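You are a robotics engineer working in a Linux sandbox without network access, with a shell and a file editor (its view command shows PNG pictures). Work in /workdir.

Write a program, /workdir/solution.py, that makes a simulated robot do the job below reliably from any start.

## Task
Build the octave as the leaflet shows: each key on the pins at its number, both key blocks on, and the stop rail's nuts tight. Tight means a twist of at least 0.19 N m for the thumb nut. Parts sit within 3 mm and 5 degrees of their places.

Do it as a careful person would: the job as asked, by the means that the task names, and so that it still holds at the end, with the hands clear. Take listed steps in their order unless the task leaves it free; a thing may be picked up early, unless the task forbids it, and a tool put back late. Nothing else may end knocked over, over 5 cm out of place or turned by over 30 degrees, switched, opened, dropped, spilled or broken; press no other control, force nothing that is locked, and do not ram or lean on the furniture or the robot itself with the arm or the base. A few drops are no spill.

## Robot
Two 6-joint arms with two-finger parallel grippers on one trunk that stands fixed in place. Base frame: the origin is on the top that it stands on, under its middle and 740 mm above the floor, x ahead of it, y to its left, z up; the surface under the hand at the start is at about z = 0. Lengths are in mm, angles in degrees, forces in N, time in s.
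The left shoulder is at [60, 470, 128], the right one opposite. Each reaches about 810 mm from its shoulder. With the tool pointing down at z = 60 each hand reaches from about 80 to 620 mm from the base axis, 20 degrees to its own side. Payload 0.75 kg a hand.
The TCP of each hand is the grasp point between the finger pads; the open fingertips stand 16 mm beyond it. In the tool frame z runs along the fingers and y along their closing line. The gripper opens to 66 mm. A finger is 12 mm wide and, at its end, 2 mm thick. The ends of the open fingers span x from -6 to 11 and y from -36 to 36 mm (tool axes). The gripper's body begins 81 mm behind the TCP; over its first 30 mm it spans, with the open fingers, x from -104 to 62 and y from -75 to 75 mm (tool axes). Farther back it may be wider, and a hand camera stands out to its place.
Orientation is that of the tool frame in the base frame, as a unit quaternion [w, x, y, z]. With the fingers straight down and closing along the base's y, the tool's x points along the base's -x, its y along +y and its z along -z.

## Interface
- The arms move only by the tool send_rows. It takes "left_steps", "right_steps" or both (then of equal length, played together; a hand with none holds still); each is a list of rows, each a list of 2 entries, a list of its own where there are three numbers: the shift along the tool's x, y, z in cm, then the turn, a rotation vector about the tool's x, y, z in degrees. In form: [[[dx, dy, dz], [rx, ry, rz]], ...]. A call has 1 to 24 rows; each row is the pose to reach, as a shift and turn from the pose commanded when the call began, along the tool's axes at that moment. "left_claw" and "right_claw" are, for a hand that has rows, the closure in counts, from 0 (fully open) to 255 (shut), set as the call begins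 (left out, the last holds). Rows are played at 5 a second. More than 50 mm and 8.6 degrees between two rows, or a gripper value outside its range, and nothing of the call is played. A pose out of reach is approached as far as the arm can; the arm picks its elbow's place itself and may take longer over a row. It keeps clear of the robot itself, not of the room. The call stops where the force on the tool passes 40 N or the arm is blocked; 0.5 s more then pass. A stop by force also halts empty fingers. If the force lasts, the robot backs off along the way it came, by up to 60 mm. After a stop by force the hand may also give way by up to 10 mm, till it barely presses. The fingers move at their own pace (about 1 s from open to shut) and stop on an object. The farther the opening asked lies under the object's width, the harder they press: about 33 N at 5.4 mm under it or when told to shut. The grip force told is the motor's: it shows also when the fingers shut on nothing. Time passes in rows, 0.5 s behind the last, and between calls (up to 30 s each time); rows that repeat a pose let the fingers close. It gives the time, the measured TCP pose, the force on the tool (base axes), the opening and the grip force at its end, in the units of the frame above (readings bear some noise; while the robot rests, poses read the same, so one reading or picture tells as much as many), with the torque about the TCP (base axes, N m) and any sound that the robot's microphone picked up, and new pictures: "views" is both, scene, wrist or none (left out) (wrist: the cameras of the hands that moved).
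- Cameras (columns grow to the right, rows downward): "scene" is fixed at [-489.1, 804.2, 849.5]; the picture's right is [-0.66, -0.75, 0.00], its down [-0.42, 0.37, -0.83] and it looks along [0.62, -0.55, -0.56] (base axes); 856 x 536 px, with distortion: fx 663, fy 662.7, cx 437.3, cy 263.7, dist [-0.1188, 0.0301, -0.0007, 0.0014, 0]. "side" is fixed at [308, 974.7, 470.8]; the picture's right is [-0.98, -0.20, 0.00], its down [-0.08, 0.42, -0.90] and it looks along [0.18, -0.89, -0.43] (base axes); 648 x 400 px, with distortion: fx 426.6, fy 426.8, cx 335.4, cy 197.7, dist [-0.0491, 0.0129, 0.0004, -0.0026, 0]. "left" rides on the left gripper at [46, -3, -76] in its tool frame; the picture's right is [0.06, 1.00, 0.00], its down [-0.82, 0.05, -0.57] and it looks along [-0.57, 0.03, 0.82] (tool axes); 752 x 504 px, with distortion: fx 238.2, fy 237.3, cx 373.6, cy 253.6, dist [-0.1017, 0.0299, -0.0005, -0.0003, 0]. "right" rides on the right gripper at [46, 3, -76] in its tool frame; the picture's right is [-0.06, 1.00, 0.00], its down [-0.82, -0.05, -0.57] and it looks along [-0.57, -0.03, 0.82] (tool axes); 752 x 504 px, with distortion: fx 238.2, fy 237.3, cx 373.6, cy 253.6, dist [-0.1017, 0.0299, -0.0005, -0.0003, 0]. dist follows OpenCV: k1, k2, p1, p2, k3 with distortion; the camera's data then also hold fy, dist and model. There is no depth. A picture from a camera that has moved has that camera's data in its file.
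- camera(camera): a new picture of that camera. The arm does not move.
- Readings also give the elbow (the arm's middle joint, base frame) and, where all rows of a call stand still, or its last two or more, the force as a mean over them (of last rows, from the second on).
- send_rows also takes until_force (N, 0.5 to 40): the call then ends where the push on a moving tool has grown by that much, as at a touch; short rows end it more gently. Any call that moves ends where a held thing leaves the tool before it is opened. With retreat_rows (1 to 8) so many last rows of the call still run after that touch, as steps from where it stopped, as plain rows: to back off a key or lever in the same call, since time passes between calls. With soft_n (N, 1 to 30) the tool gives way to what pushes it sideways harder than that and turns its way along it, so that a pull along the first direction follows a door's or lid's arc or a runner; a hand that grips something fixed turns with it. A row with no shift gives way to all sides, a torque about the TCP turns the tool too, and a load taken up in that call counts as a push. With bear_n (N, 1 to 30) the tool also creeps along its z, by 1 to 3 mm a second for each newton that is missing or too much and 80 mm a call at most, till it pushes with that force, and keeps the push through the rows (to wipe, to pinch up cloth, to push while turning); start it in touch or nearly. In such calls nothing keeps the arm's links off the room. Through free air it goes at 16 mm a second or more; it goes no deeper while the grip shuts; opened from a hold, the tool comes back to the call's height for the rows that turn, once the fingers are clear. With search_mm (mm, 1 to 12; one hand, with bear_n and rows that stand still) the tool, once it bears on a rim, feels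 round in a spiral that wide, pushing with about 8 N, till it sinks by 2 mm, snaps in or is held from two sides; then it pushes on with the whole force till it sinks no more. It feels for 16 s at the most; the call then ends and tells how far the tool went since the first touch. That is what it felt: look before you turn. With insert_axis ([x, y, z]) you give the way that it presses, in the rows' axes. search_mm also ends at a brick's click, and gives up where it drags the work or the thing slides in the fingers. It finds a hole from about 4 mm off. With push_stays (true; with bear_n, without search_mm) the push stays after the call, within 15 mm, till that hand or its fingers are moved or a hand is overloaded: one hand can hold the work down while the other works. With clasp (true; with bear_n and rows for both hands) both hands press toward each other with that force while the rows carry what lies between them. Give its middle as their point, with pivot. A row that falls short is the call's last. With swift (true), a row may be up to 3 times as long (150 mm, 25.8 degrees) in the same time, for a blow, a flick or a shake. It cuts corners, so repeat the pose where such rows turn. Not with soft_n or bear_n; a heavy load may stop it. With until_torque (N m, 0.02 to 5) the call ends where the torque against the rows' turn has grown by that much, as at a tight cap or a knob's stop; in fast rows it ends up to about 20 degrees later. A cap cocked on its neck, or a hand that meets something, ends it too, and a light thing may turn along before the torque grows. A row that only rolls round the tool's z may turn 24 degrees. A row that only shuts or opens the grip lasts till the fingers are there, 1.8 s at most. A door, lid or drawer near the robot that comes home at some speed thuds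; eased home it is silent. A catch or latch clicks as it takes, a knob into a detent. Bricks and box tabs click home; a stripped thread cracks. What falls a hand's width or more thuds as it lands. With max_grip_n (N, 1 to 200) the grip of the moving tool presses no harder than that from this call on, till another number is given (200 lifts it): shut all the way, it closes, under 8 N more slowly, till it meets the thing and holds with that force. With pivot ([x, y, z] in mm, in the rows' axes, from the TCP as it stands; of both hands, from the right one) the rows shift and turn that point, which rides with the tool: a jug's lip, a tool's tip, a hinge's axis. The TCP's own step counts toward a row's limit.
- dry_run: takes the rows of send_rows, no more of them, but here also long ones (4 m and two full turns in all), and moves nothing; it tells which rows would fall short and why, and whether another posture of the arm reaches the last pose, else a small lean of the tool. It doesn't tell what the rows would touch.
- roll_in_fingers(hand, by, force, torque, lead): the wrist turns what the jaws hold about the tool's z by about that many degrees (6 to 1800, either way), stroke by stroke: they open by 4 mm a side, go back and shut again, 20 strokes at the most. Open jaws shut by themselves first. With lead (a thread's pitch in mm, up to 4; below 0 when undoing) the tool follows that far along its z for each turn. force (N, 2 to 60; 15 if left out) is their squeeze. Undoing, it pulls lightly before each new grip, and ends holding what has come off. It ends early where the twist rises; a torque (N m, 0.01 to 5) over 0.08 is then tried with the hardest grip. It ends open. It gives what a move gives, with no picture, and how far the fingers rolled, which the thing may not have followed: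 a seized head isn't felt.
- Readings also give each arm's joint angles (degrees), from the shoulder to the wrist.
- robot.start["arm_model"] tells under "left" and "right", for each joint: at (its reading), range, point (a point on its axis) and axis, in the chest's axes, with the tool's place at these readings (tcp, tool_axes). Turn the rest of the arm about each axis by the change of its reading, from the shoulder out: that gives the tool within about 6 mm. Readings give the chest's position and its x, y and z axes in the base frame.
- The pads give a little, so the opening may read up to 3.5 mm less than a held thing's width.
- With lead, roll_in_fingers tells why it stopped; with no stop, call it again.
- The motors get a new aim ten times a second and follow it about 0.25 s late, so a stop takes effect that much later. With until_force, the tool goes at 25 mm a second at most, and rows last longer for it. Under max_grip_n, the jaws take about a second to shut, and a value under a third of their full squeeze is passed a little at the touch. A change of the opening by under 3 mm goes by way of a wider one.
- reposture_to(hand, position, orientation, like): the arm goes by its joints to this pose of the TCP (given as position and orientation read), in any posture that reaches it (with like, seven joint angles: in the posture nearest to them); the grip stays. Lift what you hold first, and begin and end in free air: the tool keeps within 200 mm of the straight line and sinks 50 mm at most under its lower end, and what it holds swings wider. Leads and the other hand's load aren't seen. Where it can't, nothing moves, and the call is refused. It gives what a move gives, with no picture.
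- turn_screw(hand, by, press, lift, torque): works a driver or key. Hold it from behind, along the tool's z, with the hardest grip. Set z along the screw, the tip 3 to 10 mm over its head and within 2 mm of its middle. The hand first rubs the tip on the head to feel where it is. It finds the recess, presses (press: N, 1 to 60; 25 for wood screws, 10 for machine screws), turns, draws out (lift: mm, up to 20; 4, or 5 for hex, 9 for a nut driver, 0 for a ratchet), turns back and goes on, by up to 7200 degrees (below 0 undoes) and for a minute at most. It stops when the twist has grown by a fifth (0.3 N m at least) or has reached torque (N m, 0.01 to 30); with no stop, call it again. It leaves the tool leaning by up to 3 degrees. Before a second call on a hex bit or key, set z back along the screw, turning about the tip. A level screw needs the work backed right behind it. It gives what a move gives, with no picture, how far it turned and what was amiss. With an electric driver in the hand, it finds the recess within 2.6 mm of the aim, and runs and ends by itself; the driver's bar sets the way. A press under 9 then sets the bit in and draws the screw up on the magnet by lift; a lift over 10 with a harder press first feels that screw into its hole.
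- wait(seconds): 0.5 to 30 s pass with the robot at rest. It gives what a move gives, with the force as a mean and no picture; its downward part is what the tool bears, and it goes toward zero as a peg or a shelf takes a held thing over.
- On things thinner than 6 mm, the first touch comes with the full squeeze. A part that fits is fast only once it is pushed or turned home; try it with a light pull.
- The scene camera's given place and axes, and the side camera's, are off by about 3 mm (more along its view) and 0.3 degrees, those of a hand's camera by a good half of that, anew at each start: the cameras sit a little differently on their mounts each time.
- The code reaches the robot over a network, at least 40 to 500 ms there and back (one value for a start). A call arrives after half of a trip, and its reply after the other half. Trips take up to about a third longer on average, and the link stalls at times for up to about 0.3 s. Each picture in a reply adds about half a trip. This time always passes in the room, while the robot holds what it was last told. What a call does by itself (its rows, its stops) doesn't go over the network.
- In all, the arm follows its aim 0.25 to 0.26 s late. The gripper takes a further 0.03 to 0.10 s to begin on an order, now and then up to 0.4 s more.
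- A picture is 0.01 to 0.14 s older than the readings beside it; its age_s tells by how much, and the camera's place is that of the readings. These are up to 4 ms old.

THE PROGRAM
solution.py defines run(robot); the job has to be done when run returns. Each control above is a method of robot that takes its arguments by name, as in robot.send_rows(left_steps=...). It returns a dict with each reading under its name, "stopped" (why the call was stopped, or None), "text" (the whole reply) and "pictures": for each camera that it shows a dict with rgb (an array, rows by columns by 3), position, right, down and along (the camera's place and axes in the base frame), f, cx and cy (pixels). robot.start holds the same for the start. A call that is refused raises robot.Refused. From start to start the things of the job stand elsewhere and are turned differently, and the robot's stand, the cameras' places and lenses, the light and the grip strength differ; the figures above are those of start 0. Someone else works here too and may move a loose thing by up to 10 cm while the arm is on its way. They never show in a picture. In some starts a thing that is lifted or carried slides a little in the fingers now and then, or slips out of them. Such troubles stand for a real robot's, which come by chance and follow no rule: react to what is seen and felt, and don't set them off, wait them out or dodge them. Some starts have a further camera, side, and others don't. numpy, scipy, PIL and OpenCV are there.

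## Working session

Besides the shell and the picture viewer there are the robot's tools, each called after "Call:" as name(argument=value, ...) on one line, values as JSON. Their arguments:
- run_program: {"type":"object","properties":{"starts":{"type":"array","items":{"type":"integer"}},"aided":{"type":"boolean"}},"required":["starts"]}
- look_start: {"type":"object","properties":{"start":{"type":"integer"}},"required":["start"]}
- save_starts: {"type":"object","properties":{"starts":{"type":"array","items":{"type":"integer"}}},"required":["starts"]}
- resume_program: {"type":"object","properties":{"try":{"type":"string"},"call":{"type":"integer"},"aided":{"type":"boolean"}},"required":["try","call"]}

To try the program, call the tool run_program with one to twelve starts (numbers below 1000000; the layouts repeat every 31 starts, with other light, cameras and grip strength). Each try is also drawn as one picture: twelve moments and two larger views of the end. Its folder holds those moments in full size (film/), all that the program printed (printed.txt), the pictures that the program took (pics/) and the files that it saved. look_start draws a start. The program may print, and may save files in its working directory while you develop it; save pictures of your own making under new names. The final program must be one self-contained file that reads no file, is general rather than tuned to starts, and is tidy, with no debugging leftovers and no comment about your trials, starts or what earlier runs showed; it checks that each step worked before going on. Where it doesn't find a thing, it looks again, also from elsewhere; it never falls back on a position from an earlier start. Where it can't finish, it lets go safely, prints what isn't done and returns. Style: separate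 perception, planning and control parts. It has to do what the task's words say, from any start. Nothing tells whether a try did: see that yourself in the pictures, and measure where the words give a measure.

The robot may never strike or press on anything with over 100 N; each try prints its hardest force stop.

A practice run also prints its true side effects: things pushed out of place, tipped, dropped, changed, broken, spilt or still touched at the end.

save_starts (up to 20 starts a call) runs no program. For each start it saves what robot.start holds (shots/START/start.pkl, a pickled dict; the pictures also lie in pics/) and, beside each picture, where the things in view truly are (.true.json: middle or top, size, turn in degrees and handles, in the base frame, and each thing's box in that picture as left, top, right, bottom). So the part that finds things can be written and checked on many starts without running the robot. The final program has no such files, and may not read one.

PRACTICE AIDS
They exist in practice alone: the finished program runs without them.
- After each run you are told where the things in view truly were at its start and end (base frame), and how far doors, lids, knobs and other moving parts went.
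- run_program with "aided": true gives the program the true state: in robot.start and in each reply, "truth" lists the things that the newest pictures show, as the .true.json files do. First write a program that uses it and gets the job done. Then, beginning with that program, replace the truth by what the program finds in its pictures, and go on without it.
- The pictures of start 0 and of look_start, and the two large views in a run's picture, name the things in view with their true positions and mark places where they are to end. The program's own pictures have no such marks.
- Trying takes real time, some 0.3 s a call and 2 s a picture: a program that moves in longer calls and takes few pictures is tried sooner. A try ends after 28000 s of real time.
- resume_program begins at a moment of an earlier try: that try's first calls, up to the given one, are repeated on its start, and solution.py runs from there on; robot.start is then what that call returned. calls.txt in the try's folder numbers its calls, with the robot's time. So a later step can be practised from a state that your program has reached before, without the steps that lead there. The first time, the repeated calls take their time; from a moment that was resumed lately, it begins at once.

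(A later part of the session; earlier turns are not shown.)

```bash
cd /workdir; cat src/10_geometry.py src/20_parts.py
```

```text
import numpy as np
import cv2
from scipy.optimize import least_squares, linear_sum_assignment
from scipy.spatial import ConvexHull
from scipy.spatial.transform import Rotation

# ----------------------------------------------------------------------------
# Geometry: poses are 4 x 4 matrices, lengths in mm
# ----------------------------------------------------------------------------

UP = np.array([0.0, 0.0, 1.0])
inv = np.linalg.inv
norm = np.linalg.norm


def pose(rotation, position):
    matrix = np.eye(4)
    matrix[:3, :3] = rotation
    matrix[:3, 3] = position
    return matrix


def shift(x=0.0, y=0.0, z=0.0):
    return pose(np.eye(3), (x, y, z))


def rotation_of(vector):
    return cv2.Rodrigues(np.asarray(vector, float))[0]


def rotation_vector(rotation):
    return Rotation.from_matrix(rotation[:3, :3]).as_rotvec()


def turn(axis, degrees):
    return pose(rotation_of(np.eye(3)["xyz".index(axis)] * np.radians(degrees)), 0)


def flat(x, y, yaw, z=0.0):
    """The pose of a thing that stands level."""
    return shift(x, y, z) @ turn("z", yaw)


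def yaw_of(matrix):
    return float(np.degrees(np.arctan2(matrix[1, 0], matrix[0, 0])))


def levelled(matrix, z=0.0):
    return flat(matrix[0, 3], matrix[1, 3], yaw_of(matrix), z)


def from_twist(twist):
    """A pose from a shift (mm) and a rotation vector (degrees)."""
    return pose(rotation_of(np.radians(twist[3:6])), twist[:3])


def to_twist(matrix):
    return np.r_[matrix[:3, 3], np.degrees(rotation_vector(matrix))]


def apply(matrix, points):
    return np.asarray(points, float) @ matrix[:3, :3].T + matrix[:3, 3]


def unit(vectors):
    vectors = np.asarray(vectors, float)
    return vectors / (norm(vectors, axis=-1, keepdims=True) + 1e-12)


def nearest_rotation(matrix):
    left, _, right = np.linalg.svd(matrix)
    return left @ right


def wrapped(degrees):
    return (degrees + 180.0) % 360.0 - 180.0


def box_corners(low, high):
    return np.array([(x, y, z) for x in (low[0], high[0]) for y in (low[1], high[1])
                     for z in (low[2], high[2])], float)


class Solid:
    """A convex body, kept as its corners and its bounding planes."""

    def __init__(self, corners, planes=None):
        self.corners = np.asarray(corners, float)
        if planes is None:
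            planes = np.unique(ConvexHull(self.corners).equations.round(6), axis=0)
        self.planes = planes

    def placed(self, matrix):
        return Solid(apply(matrix, self.corners), self.planes @ inv(matrix))

    def depth(self, points):
        """How far points lie inside; negative outside."""
        return -(points @ self.planes[:, :3].T + self.planes[:, 3]).max(-1)

    def hides(self, points, eye, grow):
        """Whether the body, grown by so many mm, lies between the points and the eye."""
        rate = (eye - points) @ self.planes[:, :3].T
        room = grow - points @ self.planes[:, :3].T - self.planes[:, 3]
        along = room / np.where(np.abs(rate) < 1e-9, 1e-9, rate)
        enter = np.where(rate < -1e-9, along, 0.0).max(1)
        leave = np.where(rate >= -1e-9, along, 1.0).min(1)
        return leave > np.maximum(enter, 0.004)


# ----------------------------------------------------------------------------
# The parts. Frame axes: x from the key fronts to the back, y to the left, z up,
# origin under the frame's middle. Each part's axes are parallel to these when it is in place.
# ----------------------------------------------------------------------------

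NATURALS = (1, 3, 5, 6, 8, 10, 12)
KEYS = tuple(range(1, 13))
HEAD_PITCH = 23.6
KEY_BED = 31.0
BALANCE_PIN_TOP = 68.5
FRONT_PIN_TOP = 39.5
STICK_TOP = 24.2
BUTTON_TOP = 30.8
BOARD_TOP = 18.0
STUD_X, STUD_Y, STUD_TOP, COLLAR_TOP = -17.5, 104.5, 81.5, 60.0

LIGHTER = np.array([0.65, 0.65, 0.4])
DARKER = -LIGHTER
BLUER = np.array([0.0, 0.3, 1.0])
ANY_TONE = np.zeros(3)


def stick_pitch(number):
    return HEAD_PITCH * (3 / 5 if number <= 5 else 4 / 7)


def stick_y(number):
    if number <= 5:
        return 3.5 * HEAD_PITCH - (number - 0.5) * stick_pitch(number)
    return 0.5 * HEAD_PITCH - (number - 5.5) * stick_pitch(number)


def balance_pin_x(number):
    return 1.1 if number in NATURALS else 17.1


def front_pin(number):
    if number in NATURALS:
        return -154.0, (3 - NATURALS.index(number)) * HEAD_PITCH
    return -108.0, stick_y(number)


class Shape:
    """Sample points on the edges of a part, and the solids that make up its body.

    Each sample has the edge's direction, the normals of its own face and of the side beyond it,
    and the colour step expected from the side to the face. Samples with a radius stand for the
    outline of a rod; those marked as outline count only where the side is turned away.
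    """

    FIELDS = ("point", "along", "face", "side", "tone", "radius", "outline", "weight")

    def __init__(self):
        self.point, self.along, self.face, self.side, self.tone = (np.zeros((0, 3)) for _ in range(5))
        self.radius, self.outline, self.weight = (np.zeros(0) for _ in range(3))
        self.solids = []

    def add(self, points, along, face, side, tone, radius=0.0, outline=False, weight=1.0):
        for name, value in zip(self.FIELDS, (points, unit(along), face, side, tone, radius, outline, weight)):
            old = getattr(self, name)
            setattr(self, name, np.concatenate([old, np.broadcast_to(value, (len(points),) + old.shape[1:])]))

    def edge(self, start, end, face, side, tone, step=4.0, **more):
        start, end = np.array(start, float), np.array(end, float)
        count = max(2, round(norm(end - start) / step))
        places = (np.arange(count)[:, None] + 1.0) / (count + 1)
        self.add(start + places * (end - start), end - start, face, side, tone, **more)

    def rim(self, x0, x1, y0, y1, z, tone, sides="fblr", step=4.0, **more):
        """The front, back, left or right edges of a level rectangle."""
        edges = {"f": ((x0, y0, z), (x0, y1, z), (-1, 0, 0)), "b": ((x1, y0, z), (x1, y1, z), (1, 0, 0)),
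                 "l": ((x0, y1, z), (x1, y1, z), (0, 1, 0)), "r": ((x0, y0, z), (x1, y0, z), (0, -1, 0))}
        for name in sides:
            start, end, side = edges[name]
            self.edge(start, end, UP, side, tone, step, **more)

    def ring(self, x, y, z, radius, tone, count, foot=False, **more):
        """The edge of a disc's top or, with foot, of its bottom."""
        angle = np.arange(count) * 2 * np.pi / count
        out = np.c_[np.cos(angle), np.sin(angle), np.zeros(count)]
        face, side = (out, -UP) if foot else (UP, out)
        self.add((x, y, z) + radius * out, np.cross(UP, out), face, side, tone, **more)

    def disc(self, x, y, z0, z1, radius, tone, count):
        self.ring(x, y, z1, radius, tone, count, outline=True)
        self.ring(x, y, z0, radius, tone, count, foot=True)

    def rod(self, x, y, z0, z1, radius, step=4.0):
        for sign in (1, -1):
            self.edge((x, y, z0), (x, y, z1), 0.0, 0.0, ANY_TONE, step, radius=sign * radius)

    def box(self, low, high):
        self.solids.append(Solid(box_corners(low, high)))

    def include(self, other, matrix):
        rotation = matrix[:3, :3].T
        self.add(apply(matrix, other.point), other.along @ rotation, other.face @ rotation,
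                 other.side @ rotation, other.tone, other.radius, other.outline, other.weight)
        self.solids += other.body(matrix)

    def body(self, matrix):
        return [solid.placed(matrix) for solid in self.solids]


def frame_shape():
    shape = Shape()
    for x0, x1, z in ((-174, -86, BOARD_TOP), (-8, 28, 29), (116, 174, 26.9)):
        shape.box((x0, -126, 0), (x1, 126, z))
        shape.rim(x0, x1, -126, 126, z, LIGHTER, "lr", 5)
        shape.rim(x0, x1, -82, 82, z, LIGHTER, "fb", 6)
    for y0, y1 in ((-126, -82.1), (82.1, 126)):
        shape.box((-174, y0, 0), (174, y1, BOARD_TOP))
        for x0, x1 in ((-86, -8), (28, 116)):
            shape.rim(x0, x1, y0, y1, BOARD_TOP, LIGHTER, "lr", 5)
        for x, z, side in ((-174, BOARD_TOP, "f"), (-8, 29, "f"), (116, 26.9, "f"), (174, 26.9, "b")):
            shape.rim(x, x, y0, y1, z, LIGHTER, side, 4)
        shape.rim(28, 28, y0, y1, 29, LIGHTER, "b", 4, weight=0.3)
    shape.box((122.2, -86, 0), (152, 86, 30.8))
    shape.rim(122.2, 152, -86, 86, 30.8, DARKER, step=6, outline=True)
    for number in KEYS:
        x, y = balance_pin_x(number), stick_y(number)
        shape.disc(x, y, 29, KEY_BED, 5.0, DARKER, 8)
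        shape.rod(x, y, 38, 60, 1.8, 8)
        radius, count = (9.35, 12) if number in NATURALS else (6.05, 8)
        shape.disc(*front_pin(number), BOARD_TOP, 20.9, radius, DARKER, count)
    for sign in (1, -1):
        shape.rod(STUD_X, sign * STUD_Y, 64, 80, 2.5, 3)
        shape.box((STUD_X - 5, sign * STUD_Y - 5, COLLAR_TOP - 5), (STUD_X + 5, sign * STUD_Y + 5, COLLAR_TOP))
    return shape


def key_shape(number):
    """A key, with its origin under the stick's middle line."""
    shape = Shape()
    half = (stick_pitch(number) - 1.0) / 2
    natural = number in NATURALS
    shape.box((-176 if natural else -124.8, -half, 0), (154.2, half, STICK_TOP))
    shape.box((-8.9, -half, 0), (31, half, BUTTON_TOP))
    shape.box((131, -3.5, 24), (138, 3.5, 35.4))
    shape.rim(32, 154.2, -half, half, STICK_TOP, LIGHTER, "lr")
    shape.rim(32, 154.2, -half, half, STICK_TOP, LIGHTER, "b", 2)
    shape.rim(-27, -9, -half, half, STICK_TOP, LIGHTER, "lr", 3)
    shape.rim(-8.9, 31, -half, half, BUTTON_TOP, LIGHTER, "lr", 3)
    shape.rim(-8.9, 31, -half, half, BUTTON_TOP, LIGHTER, "fb", 2, weight=0.5)
    x = balance_pin_x(number)
    shape.rim(x - 4.75, x + 4.75, -2.2, 2.2, BUTTON_TOP, DARKER, "fb", 1, weight=1.5)
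    shape.rim(x - 4.5, x + 4.5, -3.5, 3.5, BUTTON_TOP, DARKER, "lr", 2, weight=1.5)
    shape.ring(134.3, 0, 35.6, 5.1, -BLUER, 10, outline=True, weight=0.5)
    if natural:
        middle, tail = front_pin(number)[1] - stick_y(number), half + 0.12
        left, right = middle + 11.4, middle - 11.4
        shape.box((-176, right, 0), (-127, left, 26.6))
        shape.box((-127, -tail, 0), (-29, tail, 26.6))
        shape.rim(-174, -127, right, left, 26.6, LIGHTER, "lr")
        shape.rim(-176, -127, right + 1, left - 1, 26.6, LIGHTER, "f", 2)
        shape.rim(-127, -29, -tail, tail, 26.6, LIGHTER, "lr")
        shape.rim(-127, -29, -tail, tail, 26.6, BLUER, "b", 2)
        for y0, y1 in ((right, -tail), (tail, left)):
            if y1 - y0 > 3:
                shape.rim(-176, -127, y0, y1, 26.6, LIGHTER, "b", 2)
    else:
        foot = box_corners((-124.8, -5.9, 24), (-27.5, 5.9, STICK_TOP))
        top = box_corners((-118.7, -4, 36.8), (-27.5, 4, 37))
        shape.solids.append(Solid(np.r_[foot, top]))
        shape.rim(-118.7, -27.5, -4.2, 4.2, 36.8, DARKER, outline=True, weight=0.3)
        shape.edge((-27.5, -half, STICK_TOP), (-27.5, half, STICK_TOP), (1, 0, 0), -UP, DARKER, 2)
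        for sign in (1, -1):
            shape.edge((-124.8, sign * half, 12.1), (-27.5, sign * half, 12.1), (0, sign, 0), -UP, DARKER, 6, weight=0.5)
    return shape


def finger_shape(opening):
    """Both fingers in the tool's axes."""
    shape = Shape()
    tip = [(7.3, 0, 16), (-2.1, 0, 16), (7.3, 3, 16), (-2.1, 3, 16)]
    blade = tip + [(-24, 6.2, -45), (-21, 6.2, -62), (19, 4, -39), (19, 25, -39), (-12, 25, -60)]
    knuckle = [(x, y, z) for x, z in ((20, -39), (27, -46), (30, -55), (22, -63), (-19, -62)) for y in (4.5, 25)]
    carriage = [(x, y, z) for x, y, z in ((22, 5, -60), (22, 24, -60), (-19, 6, -60), (-19, 24, -60),
                                          (27, 5, -80), (27, 30, -80), (-19, 6.5, -80), (-19, 30, -80))]
    for sign in (1, -1):
        def place(points):
            return (np.array(points, float) + (0, opening / 2, 0)) * (1, sign, 1)
        shape.solids += [Solid(place(points)) for points in (blade, knuckle, carriage)]
        toward_camera = unit((1, 0, -1))
        shape.edge(*place([(6.5, 0.08, 16), (-1.5, 0.04, 16)]), toward_camera, (0, -sign, 0), DARKER, 1.2)
        shape.edge(*place([(-2.15, 0.04, 16), (-24.05, 6.21, -45)]), toward_camera, (0, -sign, 0), DARKER, 2.5)
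        shape.edge(*place([(7.25, 4.21, 16), (14.6, 17.19, -18)]), toward_camera, (0, sign, 0), DARKER, 2)
    return shape


def key_seat(number):
    return shift(0, stick_y(number), KEY_BED)
```

```bash
cd /workdir; cat src/30_vision.py src/40_calibrate.py
```

```text
# ----------------------------------------------------------------------------
# Perception: fitting shapes to pictures
# ----------------------------------------------------------------------------


class Picture:
    """A picture with its lens, the camera's pose in the base frame and what blocks its view."""

    def __init__(self, data, camera, blockers=()):
        self.rgb = np.asarray(data["rgb"], np.float32)
        self.focal = np.array([data["f"], data.get("fy", data["f"])], float)
        self.centre = np.array([data["cx"], data["cy"]], float)
        self.distortion = np.array(data.get("dist", np.zeros(5)), float)
        self.camera = camera
        self.blockers = list(blockers)
        self._responses = {}

    @property
    def eye(self):
        return self.camera[:3, 3]

    def _through_lens(self, x, y):
        k1, k2, p1, p2, k3 = self.distortion
        square = x * x + y * y
        gain = 1 + square * (k1 + square * (k2 + square * k3))
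        return np.stack([x * gain + 2 * p1 * x * y + p2 * (square + 2 * x * x),
                         y * gain + p1 * (square + 2 * y * y) + 2 * p2 * x * y], -1)

    def pixels(self, points):
        """Where points of the base frame appear; those behind the lens land far outside."""
        seen = (points - self.eye) @ self.camera[:3, :3]
        depth = np.maximum(seen[..., 2], 1.0)
        x, y = np.clip(seen[..., 0] / depth, -3, 3), np.clip(seen[..., 1] / depth, -3, 3)
        return self._through_lens(x, np.where(seen[..., 2] < 5, 3.0, y)) * self.focal + self.centre

    def on_plane(self, pixels, height):
        """The points at this height that the pixels show; NaN above the horizon."""
        target = (np.asarray(pixels, float) - self.centre) / self.focal
        ideal = target.copy()
        for _ in range(25):
            ideal += 0.8 * (target - self._through_lens(ideal[..., 0], ideal[..., 1]))
        rays = np.concatenate([ideal, np.ones_like(ideal[..., :1])], -1) @ self.camera[:3, :3].T
        fall = np.where(rays[..., 2:] < -0.05, rays[..., 2:], np.nan)
        return self.eye + rays * (height - self.eye[2]) / fall

    def inside(self, pixels, margin=4):
        height, width = self.rgb.shape[:2]
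        return ((pixels > margin) & (pixels < (width - 1 - margin, height - 1 - margin))).all(-1)

    def shows(self, points, blockers=()):
        seen = self.inside(self.pixels(points))
        for solid in [*self.blockers, *blockers]:
            seen[seen] = ~solid.hides(points[seen], self.eye, 1.0)
        return seen

    def sample(self, pixels):
        pixels = pixels.astype(np.float32)
        return cv2.remap(self.rgb, pixels[..., 0], pixels[..., 1], cv2.INTER_CUBIC,
                         borderMode=cv2.BORDER_REPLICATE)

    def colours(self, points):
        return self.sample(self.pixels(np.asarray(points, float))[None])[0]

    def edge_responses(self, tolerance):
        """For 12 directions, how clearly the picture darkens that way near each pixel (0 to 1)."""
        if tolerance not in self._responses:
            light = cv2.GaussianBlur(np.log(self.rgb @ np.float32([0.6, 0.4, 0]) + 20), (0, 0), 0.7)
            right, down = (cv2.Sobel(light, cv2.CV_32F, *order) / -8 for order in ((1, 0), (0, 1)))
            slope = np.hypot(right, down) + 1e-6
            strength = np.clip(slope / 0.08, 0, 1)
            near = cv2.getStructuringElement(cv2.MORPH_ELLIPSE, (2 * tolerance + 1,) * 2)
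            layers = []
            for angle in np.arange(12) * np.pi / 6:
                agreement = np.clip(((right * np.cos(angle) + down * np.sin(angle)) / slope - 0.8) / 0.15, 0, 1)
                layer = (strength * agreement).astype(np.float32)
                layers.append(0.75 * cv2.dilate(layer, near) + 0.25 * cv2.dilate(layer, np.ones((3, 3))))
            self._responses[tolerance] = np.array(layers)
        return self._responses[tolerance]


class Matches:
    """The edges that a picture shows near the visible samples of a placed shape."""

    def __init__(self, shape, placement, picture, reach, blockers=(), own_body=True):
        self.picture = picture
        eye = apply(inv(placement), picture.eye)
        sight = unit(eye - shape.point)
        across = unit(np.cross(shape.along, sight))
        points = shape.point + shape.radius[:, None] * across
        facing, side_facing = (shape.face * sight).sum(1), (shape.side * sight).sum(1)
        usable = (shape.radius != 0) | ((facing > 0.1) & ((shape.outline == 0) | (side_facing < 0)))
        usable[usable] = picture.shows(apply(placement, points[usable]), blockers)
        for solid in shape.solids if own_body else ():
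            usable[usable] = ~solid.hides(points[usable], eye, -0.3)
        self.index = np.flatnonzero(usable)
        self.points = points[usable]
        self.weight = shape.weight[usable]
        start = picture.pixels(apply(placement, self.points))
        tangent = unit(picture.pixels(apply(placement, self.points + 0.2 * shape.along[usable])) - start)
        outward = (shape.side + np.sign(shape.radius)[:, None] * across)[usable]
        beyond = picture.pixels(apply(placement, self.points + 0.2 * outward)) - start
        self.normal = tangent[:, ::-1] * (1, -1)
        self.normal *= np.where((self.normal * beyond).sum(1) < 0, -1, 1)[:, None]
        self.found, self.contrast = start, np.zeros(len(start))
        if len(start):
            self._find_edges(start, tangent, shape.tone[usable], reach)

    def _find_edges(self, start, tangent, tone, reach):
        step = 0.25 if reach < 5 else 0.5
        offsets = np.arange(-reach - 1.5, reach + 1.51, step)
        line = start[:, None] + offsets[None, :, None] * self.normal[:, None]
        profile = sum(self.picture.sample(line + k * tangent[:, None]) for k in (-1, 0, 1)) / 3
        span = round(2 / step)
        drop = (profile[:, :-span] - profile[:, span:]) / 2
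        offsets = offsets[span // 2:-span // 2]
        strength = np.where(tone.any(1)[:, None], (drop * tone[:, None]).sum(2), norm(drop, axis=2))
        inner = strength[:, 1:-1]
        peaks = inner * (inner >= strength[:, :-2]) * (inner > strength[:, 2:])
        merit = np.sqrt(np.maximum(peaks, 0)) * np.exp(-0.5 * (offsets[1:-1] / reach) ** 2)
        rows, best = np.arange(len(start)), merit.argmax(1) + 1
        before, peak, after = (strength[rows, best + k] for k in (-1, 0, 1))
        fraction = np.clip(0.5 * (before - after) / np.minimum(before - 2 * peak + after, -1e-6), -1, 1)
        self.found = start + (offsets[best] + step * fraction)[:, None] * self.normal
        self.contrast = np.where(merit.max(1) > 0, peak, 0.0)

    def trust(self):
        return self.weight * np.clip((self.contrast - 3.0) / 12.0, 0, 1)

    def errors(self, placement):
        """The distances in pixels from the placed samples to their edges."""
        return ((self.picture.pixels(apply(placement, self.points)) - self.found) * self.normal).sum(1)

    def hits(self, placement, limit=1.0):
        return (np.abs(self.errors(placement)) < limit) & (self.contrast > 4.0)


class Fit:
    """A fitted pose, how many samples were in view and which share of them lies on edges."""

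    def __init__(self, placement, matches, information):
        self.pose = placement
        self.matches = matches
        self.information = information
        self.seen = sum(len(m.index) for m in matches)
        on_edges = sum((m.weight * m.hits(placement)).sum() for m in matches)
        self.share = on_edges / (sum(m.weight.sum() for m in matches) + 1e-9)

    def good(self, seen=40, share=0.6):
        return self.seen >= seen and self.share >= share


ON_TABLE = (30, 30, 0.3, 0.1, 0.1, 10)
FREE = (30, 30, 30, 10, 10, 10)


def fit_shape(shape, pictures, guess, spread, reaches=(6, 4, 2.5, 1.5), blockers=(), expected=None,
              pivot=(0, 0, 0), own_body=True):
    """Move the shape from the guess till its edges lie on those of the pictures.

    spread tells how far, in mm and degrees along its own axes at the pivot, the shape may lie
    from the expected pose, which is the guess unless given.
    """
    to_pivot = shift(*pivot)
    expected = (guess if expected is None else expected) @ to_pivot
    twist = to_twist(inv(expected) @ guess @ to_pivot)
    stiffness = 1 / np.array(spread, float) ** 2

    def placed(twist):
        return expected @ from_twist(twist) @ inv(to_pivot)

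    for reach in reaches:
        matches = [Matches(shape, placed(twist), picture, reach, blockers, own_body) for picture in pictures]
        trust = np.concatenate([m.trust() for m in matches])
        for scale in (reach / 2, reach / 3, reach / 4):
            errors = [np.concatenate([m.errors(placed(twist + step)) for m in matches])
                      for step in np.r_[np.zeros((1, 6)), 0.01 * np.eye(6)]]
            slopes = (np.array(errors[1:]) - errors[0]).T / 0.01
            weights = trust / (1 + (errors[0] / scale) ** 2) ** 2 / 0.6 ** 2
            information = slopes.T @ (slopes * weights[:, None])
            twist = twist - np.linalg.solve(information + np.diag(stiffness),
                                            slopes.T @ (weights * errors[0]) + stiffness * twist)
    return Fit(placed(twist), matches, information)


def rate_places(shape, picture, places, tolerance, samples=90):
    """For rows of x, y and yaw on the table: how well the shape's top edges match (0 to 1),
    and which share of them is in the picture."""
    chosen = np.flatnonzero((shape.face[:, 2] > 0.9) & (np.abs(shape.tone @ LIGHTER) > 0.9))
    chosen = chosen[np.linspace(0, len(chosen) - 1, min(samples, len(chosen))).astype(int)]
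    local = shape.point[chosen]
    turned = (shape.side[chosen] * np.sign(shape.tone[chosen] @ LIGHTER)[:, None])[:, :2] @ (1, 1j)
    responses, clear = picture.edge_responses(tolerance), clear_view(picture)
    rating, coverage = [], []
    for chunk in np.array_split(places, len(places) // 2000 + 1):
        heading = np.exp(1j * np.radians(chunk[:, 2:]))
        spots = chunk[:, :2] @ np.array([[1], [1j]]) + heading * (local[:, :2] @ (1, 1j))
        start, ahead = (picture.pixels(np.stack([p.real, p.imag, np.broadcast_to(local[:, 2], p.shape)], -1))
                        for p in (spots, spots + 1j * heading * turned))
        direction = np.angle((ahead - start) @ (1, 1j)) + np.pi / 2
        layer = np.round(direction / (np.pi / 6)).astype(int) % 12
        column, row = np.moveaxis(np.clip(np.round(start), 0, np.array(clear.shape[::-1]) - 1).astype(int), -1, 0)
        weight = shape.weight[chosen] * picture.inside(start) * clear[row, column]
        rating.append((responses[layer, row, column] * weight).sum(1) / (weight.sum(1) + 1e-9))
        coverage.append(weight.sum(1) / shape.weight[chosen].sum())
    return np.concatenate(rating), np.concatenate(coverage)


def clear_view(picture):
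    """A mask of the pixels that the picture's own blockers leave free."""
    if "clear" not in picture._responses:
        height, width = picture.rgb.shape[:2]
        grid = np.stack(np.meshgrid(np.arange(0, width, 4), np.arange(0, height, 4)), -1).reshape(-1, 2)
        points = np.nan_to_num(picture.on_plane(grid, 0.0), nan=1e6)
        free = (points[:, 0] < 1e5)
        for solid in picture.blockers:
            free &= ~solid.hides(points, picture.eye, 2.5)
        small = free.reshape(-1, len(range(0, width, 4))).astype(np.uint8)
        picture._responses["clear"] = cv2.resize(small, (width, height), interpolation=cv2.INTER_NEAREST) > 0
    return picture._responses["clear"]


def grid_around(x, y, yaws, radius, step):
    offsets = np.arange(-radius, radius + 0.1, step)
    return np.stack(np.meshgrid(x + offsets, y + offsets, yaws), -1).reshape(-1, 3)


def best_places(shape, pictures, places, tolerance, count, apart=12.0):
    """The best rated of the places, no two of them alike."""
    rated = np.array([rate_places(shape, picture, places, tolerance) for picture in pictures])
    coverage = rated[:, 1].sum(0)
    merit = ((rated[:, 0] * rated[:, 1]).sum(0) + 0.3 * 0.25) / (coverage + 0.25)
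    chosen = []
    while len(chosen) < count and merit.max() > 0:
        place = places[merit.argmax()]
        chosen.append(flat(*place))
        distance = norm(places[:, :2] - place[:2], axis=1) + 2 * np.abs(wrapped(places[:, 2] - place[2]))
        merit[distance < apart] = 0
    return chosen


# ----------------------------------------------------------------------------
# Perception: the frame, and the arms' errors as seen against it
# ----------------------------------------------------------------------------

FRAME = frame_shape()
KEY_SHAPES = {number: key_shape(number) for number in KEYS}


def search_frame(shape, picture, near, radius, yaws, spread):
    """The best fit of the frame within the radius round a place."""
    places = best_places(shape, [picture], grid_around(near[0], near[1], yaws, radius, 6.0), 4, 6)
    fits = [fit_shape(shape, [picture], place, spread, (10, 7, 5, 3, 2, 1.5)) for place in places]
    return max(fits, key=lambda fit: fit.share * min(fit.seen, 150))


def fit_fingers(picture):
    """The camera's pose on the tool as the fingers show it, as a fit of the tool's pose."""
    bare = Picture(picture.source[0], picture.camera)
    return fit_shape(finger_shape(picture.source[2]), [bare], picture.tool, (3, 3, 3, 0.5, 0.5, 0.5),
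                     (9, 6, 4, 2, 1.5), pivot=(46, 0, -76), own_body=False)


class Sighting:
    """The frame as one picture of one hand showed it."""

    def __init__(self, arm, picture, fit):
        self.arm = arm
        self.joints = picture.source[1]
        self.frame_in_camera = inv(picture.camera) @ fit.pose
        fingers = fit_fingers(picture)
        self.mount = inv(fingers.pose) @ picture.camera if fingers.good(40, 0.6) else None


def calibrate(arms, sightings, frame):
    """Set the arms' joint offsets and camera mounts so that all sightings agree on one level frame.
    Returns its pose and each sighting's misfit in mm."""
    def unpack(values):
        own = {arm: values[3 + 12 * i:15 + 12 * i] for i, arm in enumerate(arms)}
        return flat(*values[:3]), {arm: (v[:6], arm.given_mount @ from_twist(v[6:])) for arm, v in own.items()}

    def misfits(values):
        frame, settings = unpack(values)
        rows = []
        for sighting in sightings:
            offsets, mount = settings[sighting.arm]
            camera = sighting.arm.kinematics.forward(sighting.joints + offsets) @ mount
            rows.append(to_twist(inv(camera) @ frame @ inv(sighting.frame_in_camera)))
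        return np.array(rows) / (0.4, 0.4, 0.4, 0.1, 0.1, 0.1)

    def residuals(values):
        settings = unpack(values)[1]
        rows = [misfits(values).ravel(), values[3:] / np.tile([1.5, 1, 1, 4, 2, 4, 2, 2, 2, 0.3, 0.3, 0.3], len(arms))]
        for sighting in sightings:
            if sighting.mount is not None:
                tip = (inv(sighting.mount) - inv(settings[sighting.arm][1])) @ (2.5, 0, 16, 1)
                rows.append(tip[:3] / (0.3, 0.6, 1.0))
        return np.concatenate(rows)

    first = np.r_[frame[:2, 3], yaw_of(frame), np.zeros(12 * len(arms))]
    rough = least_squares(residuals, first).x
    values = least_squares(residuals, rough, loss="cauchy", f_scale=2.0).x
    frame, settings = unpack(values)
    for arm, (offsets, mount) in settings.items():
        arm.offsets, arm.mount = offsets, mount
    return frame, 0.4 * np.sqrt((misfits(values) ** 2).mean(1))
```

```bash
cd /workdir; cat src/50_arm.py dev/hooks.py dev/core.py
```

```text
# ----------------------------------------------------------------------------
# Control: one arm
# ----------------------------------------------------------------------------

JOINTS = [0, 1, 3, 4, 5, 6]
FULL_OPENING = 66.0


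class Trouble(Exception):
    """A step did not work."""


class Kinematics:
    """The chain of joints, angles in degrees."""

    def __init__(self, model, chest):
        self.home = np.array(model["at"])[JOINTS]
        self.limits = np.array(model["range"])[JOINTS]
        self.points = np.array(model["point"])[JOINTS] + chest
        self.axes = unit(np.array(model["axis"])[JOINTS])
        self.home_tool = pose(nearest_rotation(np.array(model["tool_axes"]).T), np.array(model["tcp"]) + chest)
        self.shoulder = self.points[1]
        self.wrist = apply(inv(self.home_tool), self.points[4])

    def chain(self, joints):
        """The tool's pose, and each joint's axis and a point on it."""
        link, axes, points = np.eye(4), [], []
        for axis, point, angle in zip(self.axes, self.points, np.radians(joints - self.home)):
            axes.append(link[:3, :3] @ axis)
            points.append(apply(link, point))
            rotation = rotation_of(axis * angle)
            link = link @ pose(rotation, point - rotation @ point)
        return link @ self.home_tool, np.array(axes), np.array(points)

    def forward(self, joints):
        return self.chain(joints)[0]

    def inverse(self, goal, joints):
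        """The joint angles for the goal that are near the given ones, or None."""
        for _ in range(40):
            tool, axes, points = self.chain(joints)
            error = np.r_[(goal[:3, 3] - tool[:3, 3]) / 200, rotation_vector(goal @ inv(tool))]
            if norm(error) < 1e-6:
                return joints
            slopes = np.r_[np.cross(axes, tool[:3, 3] - points).T / 200, axes.T]
            step = np.degrees(np.linalg.solve(slopes.T @ slopes + 1e-6 * np.eye(6), slopes.T @ error))
            joints = joints + step * min(1.0, 20 / np.abs(step).max())
        return None

    def stretch(self, tool):
        return norm(apply(tool, self.wrist) - self.shoulder)

    def gravity(self, joints):
        """Roughly the torque of the arm's weight about each joint, in N m."""
        tool, axes, points = self.chain(joints)
        weights = ((1, (points[1] + points[2]) / 2, 8.0), (2, (points[2] + points[4]) / 2, 9.0),
                   (5, (points[4] + tool[:3, 3]) / 2, 8.0))
        return np.array([sum(force * np.cross(centre - points[j], -UP) @ axes[j]
                             for link, centre, force in weights if link >= j) for j in range(6)]) / 1000


class Friction:
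    """By how many degrees each joint's command has to lead it: a sag under the arm's weight,
    and half a dead band in the direction of travel. Both are learnt from the moves."""

    def __init__(self):
        self.values = np.array([[0, 0, 0.17, 0], [0, -0.16, 0.4, 0.1], [0, 0, 0.3, 0.1],
                                [0, -0.2, 0.2, 0], [0, -0.2, 0.4, 0], [0, 0, 0.2, 0]], float)
        self.values[2, 1] = -0.16
        self.doubt = np.array([np.diag(np.square([0.15, 0.05, 0.15, 0.05])) for _ in range(6)])

    @staticmethod
    def _terms(gravity, direction):
        return np.c_[np.ones(6), gravity, direction, direction * np.abs(gravity)]

    def lead(self, gravity, direction):
        return (self._terms(gravity, direction) * self.values).sum(1)

    def learn(self, gravity, direction, shortfall):
        terms = self._terms(gravity, direction)
        for j in np.flatnonzero(np.abs(direction) > 0.9):
            self.doubt[j] += np.diag(np.square([0.02, 0.002, 0.01, 0.002]))
            gain = self.doubt[j] @ terms[j] / (terms[j] @ self.doubt[j] @ terms[j] + 0.12 ** 2)
            self.values[j] += gain * np.clip(shortfall[j], -0.6, 0.6)
            self.doubt[j] -= np.outer(gain, terms[j] @ self.doubt[j])


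class Arm:
    """Moves one hand to true poses. The joint readings are off by constant offsets."""

    def __init__(self, link, side):
        start = link.robot.start
        self.link, self.side = link, side
        self.kinematics = Kinematics(start["arm_model"][side], np.array(start["chest position"]))
        self.friction = Friction()
        self.offsets = np.zeros(6)
        self.given_mount = inv(self.read_pose()) @ camera_pose(start["pictures"][side])
        self.mount = self.given_mount
        self.aim = None

    def reading(self, name):
        return self.link.readings[f"{self.side}_{name}"]

    def read_pose(self):
        w, x, y, z = self.reading("orientation")
        return pose(Rotation.from_quat([x, y, z, w]).as_matrix(), self.reading("position"))

    def read_joints(self):
        rough = np.array(self.reading("joint angles"))[JOINTS]
        exact = self.kinematics.inverse(self.read_pose(), rough)
        return rough if exact is None or np.abs(exact - rough).max() > 1 else exact

    def tool(self):
        return self.kinematics.forward(self.read_joints() + self.offsets)

    def opening(self):
        return self.reading("grip_width")

    def look(self):
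        data = self.link.picture(self.side)
        return self.picture_from(data, self.read_joints(), self.opening())

    def picture_from(self, data, joints, opening):
        tool = self.kinematics.forward(joints + self.offsets)
        picture = Picture(data, tool @ self.mount, finger_shape(opening).body(tool))
        picture.tool, picture.source = tool, (data, joints, opening)
        return picture

    def route(self, goals, speed, joints=None):
        """Joint angles, one set a row, along straight lines through the goals; None if out of reach."""
        joints = self.read_joints() + self.offsets if joints is None else joints
        rows = [joints]
        for goal in goals:
            legs = (self._leg(rows[-1], goal, speed, way) for way in (0, 1))
            leg = next((leg for leg in legs if leg), None)
            if leg is None:
                return None
            rows += leg
        return np.array(rows)

    def _leg(self, joints, goal, speed, long_way):
        start = self.kinematics.forward(joints)
        heading = wrapped(yaw_of(goal[:, [1]]) - yaw_of(start[:, [1]]))
        heading -= 360 * np.sign(heading) * long_way
        rest = rotation_vector(inv(turn("z", heading) @ start) @ goal)
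        travel = goal[:3, 3] - start[:3, 3]
        count = max(norm(travel) / (0.2 * speed), (abs(heading) + np.degrees(norm(rest))) / min(6.5, 0.06 * speed))
        ramp = 3 if count > 3 and speed > 80 else 1
        pace = np.convolve(np.ones(max(1, int(np.ceil(count)))), np.ones(ramp))
        rows = []
        for part in np.cumsum(pace) / pace.sum():
            rotation = (turn("z", heading * part) @ start)[:3, :3] @ rotation_of(rest * part)
            joints = self.kinematics.inverse(pose(rotation, start[:3, 3] + travel * part), joints)
            if joints is None or not self.allows(joints):
                return None
            rows.append(joints)
        return rows

    def allows(self, joints):
        read = joints - self.offsets
        low, high = self.kinematics.limits.T
        return bool((read > low + 1.5).all() and (read < high - 1.5).all() and read[2] > 17)

    def move(self, *goals, speed=160.0, opening=None, contact=False, settle=True, **options):
        """Go through the goals. With settle, the joints are left at rest in the middle of their
        dead bands, where they do not creep. With contact, the hand may be held back."""
        if self.aim is None:
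            self.resume()
        route = self.route(goals, speed)
        if route is None:
            raise Trouble(f"the {self.side} hand cannot reach {goals[-1][:3, 3].round()}")
        direction = np.clip(np.diff(route, axis=0) * len(route) / 0.1, -1, 1)
        gravity = [self.kinematics.gravity(joints) for joints in route]
        plan = [(0, 0.9 * direction[0])] + [(i + 1, way) for i, way in enumerate(direction)]
        plan += [plan[-1]] * 2 + [(len(route) - 1, np.zeros(6))] if settle else []
        rows = [route[i] - self.offsets + self.friction.lead(gravity[i], way) for i, way in plan]
        stopped = self.play([self.kinematics.forward(joints) for joints in rows], opening, **options)
        if settle and not (contact or stopped):
            self.friction.learn(gravity[-1], direction[-1], route[-1] - self.offsets - self.read_joints())
        if stopped and not contact:
            raise Trouble(f"the {self.side} hand was stopped: {stopped}")
        return stopped

    def play(self, aims, opening=None, **options):
        """Send commanded poses as rows; returns why the robot stopped, if it did."""
        if opening is not None:
            options[f"{self.side}_claw"] = int(np.clip(round(255 * (1 - opening / FULL_OPENING)), 0, 255))
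        aims = self._within_row_limits(aims)
        for first in range(0, len(aims), 24):
            chunk = aims[first:first + 24]
            twists = [to_twist(inv(self.aim) @ aim) for aim in chunk]
            options[f"{self.side}_steps"] = [[(t[:3] / 10).tolist(), t[3:].tolist()] for t in twists]
            reply = self.link.call("send_rows", **options)
            self.aim = chunk[-1]
            if reply["stopped"] or any("out of reach" in name for name in reply):
                self.aim = None
                return reply["stopped"] or "out of reach"
        return None

    def _within_row_limits(self, aims):
        rows = [self.aim]
        for aim in aims:
            last = rows[-1]
            step = to_twist(inv(last) @ aim)
            count = int(max(norm(step[:3]) / 48, norm(step[3:]) / 8.2)) + 1
            rows += [last @ from_twist(step * (i + 1) / count) for i in range(count)]
        return rows[1:]

    def resume(self):
        """Command the pose at which the arm stands, so that the commanded pose is known."""
        joints = self.read_joints()
        aim = self.kinematics.forward(joints + self.friction.lead(self.kinematics.gravity(joints), np.zeros(6)))
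        x, y, z, w = Rotation.from_matrix(aim[:3, :3]).as_quat()
        self.link.call("reposture_to", hand=self.side, position=aim[:3, 3].tolist(), orientation=[w, x, y, z],
                       like=self.reading("joint angles"))
        self.aim = aim

    def grip(self, opening, **options):
        self.play([self.aim] * 4, opening, **options)
        return self.opening()


class Link:
    """The connection to the robot; it keeps the latest readings."""

    def __init__(self, robot):
        self.robot = robot
        self.readings = robot.start

    def call(self, name, **arguments):
        try:
            self.readings = getattr(self.robot, name)(**arguments)
        except self.robot.Refused as refusal:
            raise Trouble(f"{name} was refused: {refusal}") from refusal
        return self.readings

    def picture(self, camera):
        return self.robot.camera(camera=camera)["pictures"][camera]


def camera_pose(data):
    return pose(nearest_rotation(np.c_[data["right"], data["down"], data["along"]]), data["position"])


def hand_pose(x, y, z, yaw=0.0, lean=0.0):
    """Fingers down; at yaw 0 the camera is on the side of -x and looks toward +x.
    A positive lean swings the fingers toward the camera's side."""
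    return flat(x, y, yaw, z) @ turn("y", 180 + lean)


# ---- development hooks ----
import pickle as _pk, time as _time
_LOG=[];_N=[0];_T0=_time.time()
def _dump():_pk.dump(_LOG,open('log.pkl','wb'))
def note(kind,**kw):
    _LOG.append(dict(kind=kind,**kw))
_pf=Arm.picture_from
def _picture_from(self,data,joints,opening):
    p=_pf(self,data,joints,opening)
    if '_id' not in data:
        data['_id']=_N[0];_N[0]+=1;fn=f"im{data['_id']:03d}_{self.side}.png";cv2.imwrite(fn,np.ascontiguousarray(data['rgb'][:,:,::-1]))
        note('pic',file=fn,id=data['_id'],side=self.side,data={k:v for k,v in data.items() if k not in('rgb','truth')},joints=joints,opening=opening,camera=p.camera,tool=p.tool,t=self.link.readings['t'],call=self.link.count);_dump()
    p.id=data['_id'];return p
Arm.picture_from=_picture_from
_call=Link.call;Link.count=0
def _c(self,name,**a):
    r=_call(self,name,**a);self.count+=1;note('call',name=name,args=a,n=self.count,reply={k:v for k,v in r.items() if k not in('pictures',)});return r
Link.call=_c
_lp=Link.picture
def _p(self,c):
    self.count+=1;return _lp(self,c)
Link.picture=_p
_learn=Friction.learn
def _l(self,g,d,s):
    note('lag',who=id(self),g=g,d=d,s=s,lead=self.lead(g,d));_learn(self,g,d,s)
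Friction.learn=_l
np.set_printoptions(suppress=True,precision=2,linewidth=200)
import glob,pickle,os
for _f in sorted(glob.glob('/workdir/src/*.py')):exec(compile(open(_f).read(),_f,'exec'))
np.set_printoptions(suppress=True,precision=2,linewidth=200)
class FakeRobot:
    def __init__(s,n):s.start=pickle.load(open(f'/workdir/shots/{n}/start.pkl','rb'))
def loadrun(run):
    run=glob.glob(f'/workdir/runs/{run}*')[0] if not os.path.isdir(run) else run
    L=pickle.load(open(run+'/log.pkl','rb'))
    class P(dict):
        def __missing__(s,i):
            d=[e for e in L if e['kind']=='pic' and e['id']==i][0];data=dict(d['data'],rgb=cv2.imread(f"{run}/{d['file']}")[:,:,::-1].copy())
            p=Picture(data,d['camera'],finger_shape(d['opening']).body(d['tool']));p.tool=d['tool'];p.source=(data,d['joints'],d['opening']);p.meta=d;p.id=i;s[i]=p;return p
    return L,P()
def overlay(pic,fits=(),s=2,box=None,gamma=1):
    im=cv2.resize((255*(pic.rgb/255)**gamma).astype(np.uint8),None,fx=s,fy=s,interpolation=cv2.INTER_CUBIC)
    for f in fits:
        if isinstance(f,tuple):ms,T=[Matches(f[0],f[1],pic,1.5,*f[2:])],f[1]
        else:ms,T=[m for m in f.matches if m.picture.rgb is pic.rgb or np.array_equal(m.picture.rgb,pic.rgb)],f.pose
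        for m in ms:
            for a,h in zip(pic.pixels(apply(T,m.points)),m.hits(T)):cv2.circle(im,(int(((a[0]+.5)*s-.5)*16),int(((a[1]+.5)*s-.5)*16)),16,(255,0,255) if h else (0,255,255),-1,cv2.LINE_AA,4)
    if box:im=im[int(box[1]*s):int(box[3]*s),int(box[0]*s):int(box[2]*s)]
    im=np.ascontiguousarray(im);cv2.putText(im,str(getattr(pic,'id','')),(3,im.shape[0]-5),0,.5,(255,255,0),1);return im
def plane(pic,T,O,A,B,a0,a1,b0,b1,sc,grid=10,gamma=1):
    a=np.arange(a0,a1,1/sc);b=np.arange(b1,b0,-1/sc);AA,BB=np.meshgrid(a,b)
    im=(255*(np.clip(pic.sample(pic.pixels(apply(T,np.array(O,float)+AA[...,None]*np.array(A,float)+BB[...,None]*np.array(B,float)))),0,255)/255)**gamma).astype(np.uint8)
    if grid:
      for x in range(int(np.ceil(a0)),int(a1)):
        if x%grid==0:j=int(round((x-a0)*sc));im[::4,j]=(0,255,255);cv2.putText(im,str(x),(j+2,12),0,.4,(255,0,255),1)
      for y in range(int(b0)+1,int(b1)+1):
        if y%grid==0:j=int(round((b1-y)*sc));im[j,::4]=(0,255,255);cv2.putText(im,str(y),(2,j-2),0,.4,(255,0,255),1)
    return im
def sheet(rows,fn='/workdir/v/a.png'):
    R=[]
    for r in rows:
        h=max(i.shape[0] for i in r);R.append(np.hstack([np.pad(i,((0,h-i.shape[0]+3),(0,3),(0,0))) for i in r]))
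    w=max(i.shape[1] for i in R);cv2.imwrite(fn,np.vstack([np.pad(i,((0,0),(0,w-i.shape[1]),(0,0))) for i in R])[:,:,::-1])
```

View /workdir/start0/pics/000_scene.png

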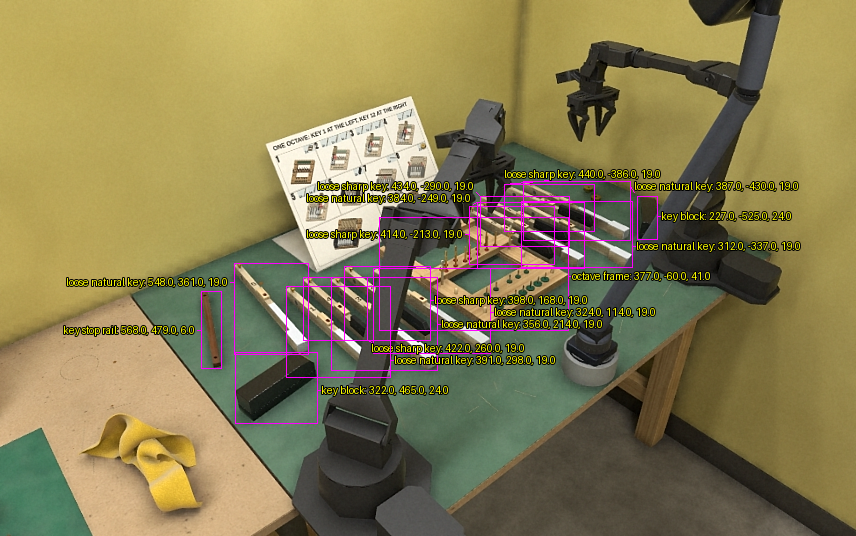

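View /workdir/start0/pics/000_left.png

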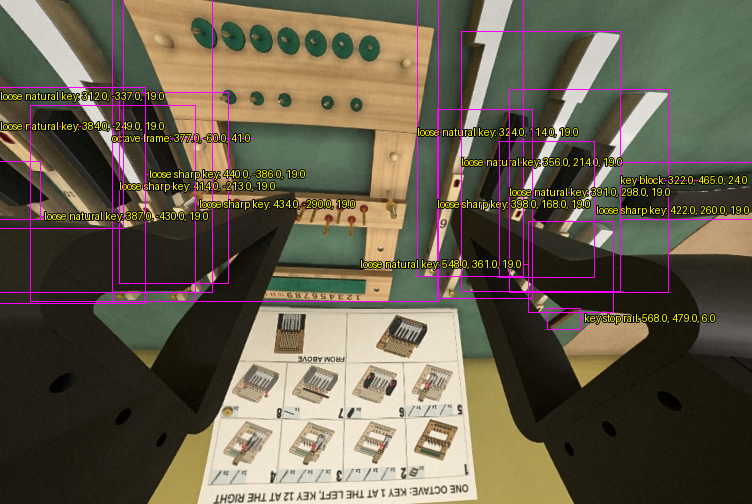

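```bash
cd /workdir; ls runs runs/004* v; cat dev/t1.py; cat dev/e2.py; cat shots/0/pics/*scene.true.json | head -60
```

```text
runs:
003_start0
004_start0
005_start0

runs/004_start0:
calls.txt
film
film.png
im000_scene.png
im001_right.png
im002_left.png
im003_side.png
im004_left.png
im005_left.png
im006_left.png
im007_left.png
im008_left.png
im009_left.png
im010_left.png
im011_left.png
im012_left.png
im013_left.png
im014_left.png
im015_left.png
im016_left.png
im017_left.png
im018_left.png
im019_left.png
im020_left.png
im021_left.png
im022_left.png
im023_left.png
im024_left.png
im025_right.png
im026_right.png
im027_right.png
im028_right.png
im029_right.png
im030_right.png
im031_right.png
im032_right.png
im033_right.png
im034_right.png
im035_right.png
im036_right.png
im037_right.png
im038_right.png
im039_right.png
im040_right.png
im041_right.png
im042_right.png
im043_right.png
im044_right.png
im045_right.png
im046_right.png
im047_right.png
im048_right.png
log.pkl
pics
printed.txt
solution.py

v:
a.png
b.png
c.png
from core import *
import json,time
ims=[]
for s in range(31):
    R=FakeRobot(s);link=Link(R);a=Arm(link,'left');t=json.load(open(f'shots/{s}/pics/000_scene.true.json'))['things'][0]
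    p=a.picture_from(R.start['pictures']['left'],a.read_joints(),66);ff=fit_fingers(p)
    d=R.start['pictures']['scene'];sc=Picture(d,camera_pose(d));t0=time.time()
    pl=best_places(FRAME,[sc],grid_around(370,0,np.arange(-15,16,3.),150,6),2,3);msg=f'{s} truth {t["centre"][:2]} {t["yaw"]+90} scene {pl[0][:2,3]} {yaw_of(pl[0]):.0f} {time.time()-t0:.1f}s fingers {ff.seen} {ff.share:.2f}'
    if p.tool[1,3]<100:
        t0=time.time();f=search_frame(FRAME,p,(370,-20),100,np.arange(-21,22,3.),FREE);msg+=f' hand {to_twist(f.pose)} {f.seen} {f.share:.2f} {time.time()-t0:.1f}s'
        if s in(0,6):ims.append(overlay(p,[f,ff],1.25))
    print(msg,flush=True)
sheet([ims])
def run(robot):
    d=Dev2(robot);d.rec(robot.start,'start');h='right';K=d.K[h]
    d.line('left',down([330,300,220]))
    r=d.repo(h,down([395,-400,210]),'repo');print(r['text'])
    G=down([360,-70,130],0,-8);d.line(h,G,'go',views='wrist')
    q0=K.ik(G,jq(d.last,h));sg=np.radians([.5,1,-1,.7,1,.6])
    for a in list(np.arange(0,2.5,.4))+list(np.arange(2.0,-2.5,-.4))+list(np.arange(-2,1.3,.4)):
        d.play(h,[K.fk(q0+sg*a)],'sweep',views='wrist')
    for t in (0.5,2,8):
        r=robot.wait(seconds=t);r['aim']=dict(d.aim);d.rec(r,'wait')
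    for a0 in (1,-1):
        d.play(h,[K.fk(q0+sg*a0*a*(-1)**i) for i,a in enumerate((2,1.6,1.3,1,.8,.6,.4,.2,0)) for _ in range(2)],'dither',views='wrist')
    for z in range(125,99,-5):d.line(h,down([360,-70,z],0,-8),'down',views='wrist')
    for z in range(105,131,5):d.line(h,down([360,-70,z],0,-8),'up',views='wrist')
    d.line(h,down([360,-70,200],0,0));d.line(h,down([480,-450,200],0,-30))
    for c in (0,64,128,170,200,225,255):
        r=d.play(h,[d.aim[h]]*3,'claw',right_claw=c,views='wrist');print(c,r['right_grip_width'],r['right_gripper_force'],r['t'])
    d.line('left',down([420,420,200],0,-30))
    for c in (0,128,200,255):
        r=d.play('left',[d.aim['left']]*3,'claw',left_claw=c,views='wrist');print(c,r['left_grip_width'],r['t'])
{"time_s": 0.0, "things": [{"name": "octave frame", "centre": [377.0, -60.0, 41.0], "size": [252.0, 348.0, 81.0], "yaw": -90.0, "tilt": 0, "foot_top_z": [0.0, 82.0], "box": [379, 217, 568, 330]}, {"name": "loose natural key", "centre": [324.0, 114.0, 19.0], "size": [23.0, 330.0, 37.0], "yaw": -89.0, "tilt": 0, "foot_top_z": [0.0, 37.0], "box": [373, 268, 490, 353]}, {"name": "loose sharp key", "centre": [398.0, 168.0, 19.0], "size": [13.0, 279.0, 38.0], "yaw": -91.0, "tilt": 0, "foot_top_z": [0.0, 39.0], "box": [344, 266, 430, 340]}, {"name": "loose natural key", "centre": [356.0, 214.0, 19.0], "size": [23.0, 330.0, 37.0], "yaw": -91.0, "tilt": 0, "foot_top_z": [0.0, 37.0], "box": [331, 277, 437, 370]}, {"name": "loose sharp key", "centre": [422.0, 260.0, 19.0], "size": [13.0, 279.0, 38.0], "yaw": -92.0, "tilt": 0, "foot_top_z": [0.0, 39.0], "box": [303, 277, 367, 340]}, {"name": "loose natural key", "centre": [391.0, 298.0, 19.0], "size": [23.0, 330.0, 37.0], "yaw": -90.0, "tilt": 0, "foot_top_z": [0.0, 37.0], "box": [286, 286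, 390, 377]}, {"name": "loose natural key", "centre": [548.0, 361.0, 19.0], "size": [23.0, 330.0, 37.0], "yaw": -94.0, "tilt": 0, "foot_top_z": [0.0, 37.0], "box": [234, 263, 308, 354]}, {"name": "loose sharp key", "centre": [414.0, -213.0, 19.0], "size": [12.0, 279.0, 38.0], "yaw": -90.0, "tilt": 0, "foot_top_z": [0.0, 39.0], "box": [469, 206, 554, 264]}, {"name": "loose natural key", "centre": [384.0, -249.0, 19.0], "size": [23.0, 330.0, 37.0], "yaw": -90.0, "tilt": 0, "foot_top_z": [0.0, 37.0], "box": [477, 202, 584, 268]}, {"name": "loose sharp key", "centre": [434.0, -290.0, 19.0], "size": [12.0, 279.0, 38.0], "yaw": -88.0, "tilt": 0, "foot_top_z": [0.0, 39.0], "box": [480, 196, 569, 246]}, {"name": "loose natural key", "centre": [312.0, -337.0, 19.0], "size": [23.0, 330.0, 37.0], "yaw": -91.0, "tilt": 0, "foot_top_z": [0.0, 37.0], "box": [521, 201, 632, 267]}, {"name": "loose sharp key", "centre": [440.0, -386.0, 19.0], "size": [12.0, 279.0, 38.0], "yaw": -86.0, "tilt": 0, "foot_top_z": [0.0, 39.0], "box": [504, 184, 594, 231]}, {"name": "loose natural key", "centre": [387.0, -430.0, 19.0], "size": [23.0, 330.0, 37.0], "yaw": -90.0, "tilt": 0, "foot_top_z": [0.0, 37.0], "box": [523, 181, 630, 240]}, {"name": "key block", "centre": [322.0, 465.0, 24.0], "size": [40.0, 145.0, 48.0], "yaw": 9.0, "tilt": 0, "foot_top_z": [0.0, 48.0], "box": [235, 352, 317, 423]}, {"name": "key block", "centre": [227.0, -525.0, 24.0], "size": [40.0, 145.0, 48.0], "yaw": 36.0, "tilt": 0, "foot_top_z": [0.0, 48.0], "box": [637, 196, 657, 239]}, {"name": "key stop rail", "centre": [568.0, 479.0, 6.0], "size": [240.0, 14.0, 12.0], "yaw": -20.0, "tilt": 0, "foot_top_z": [0.0, 13.0], "box": [201, 291, 221, 368]}]}
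```

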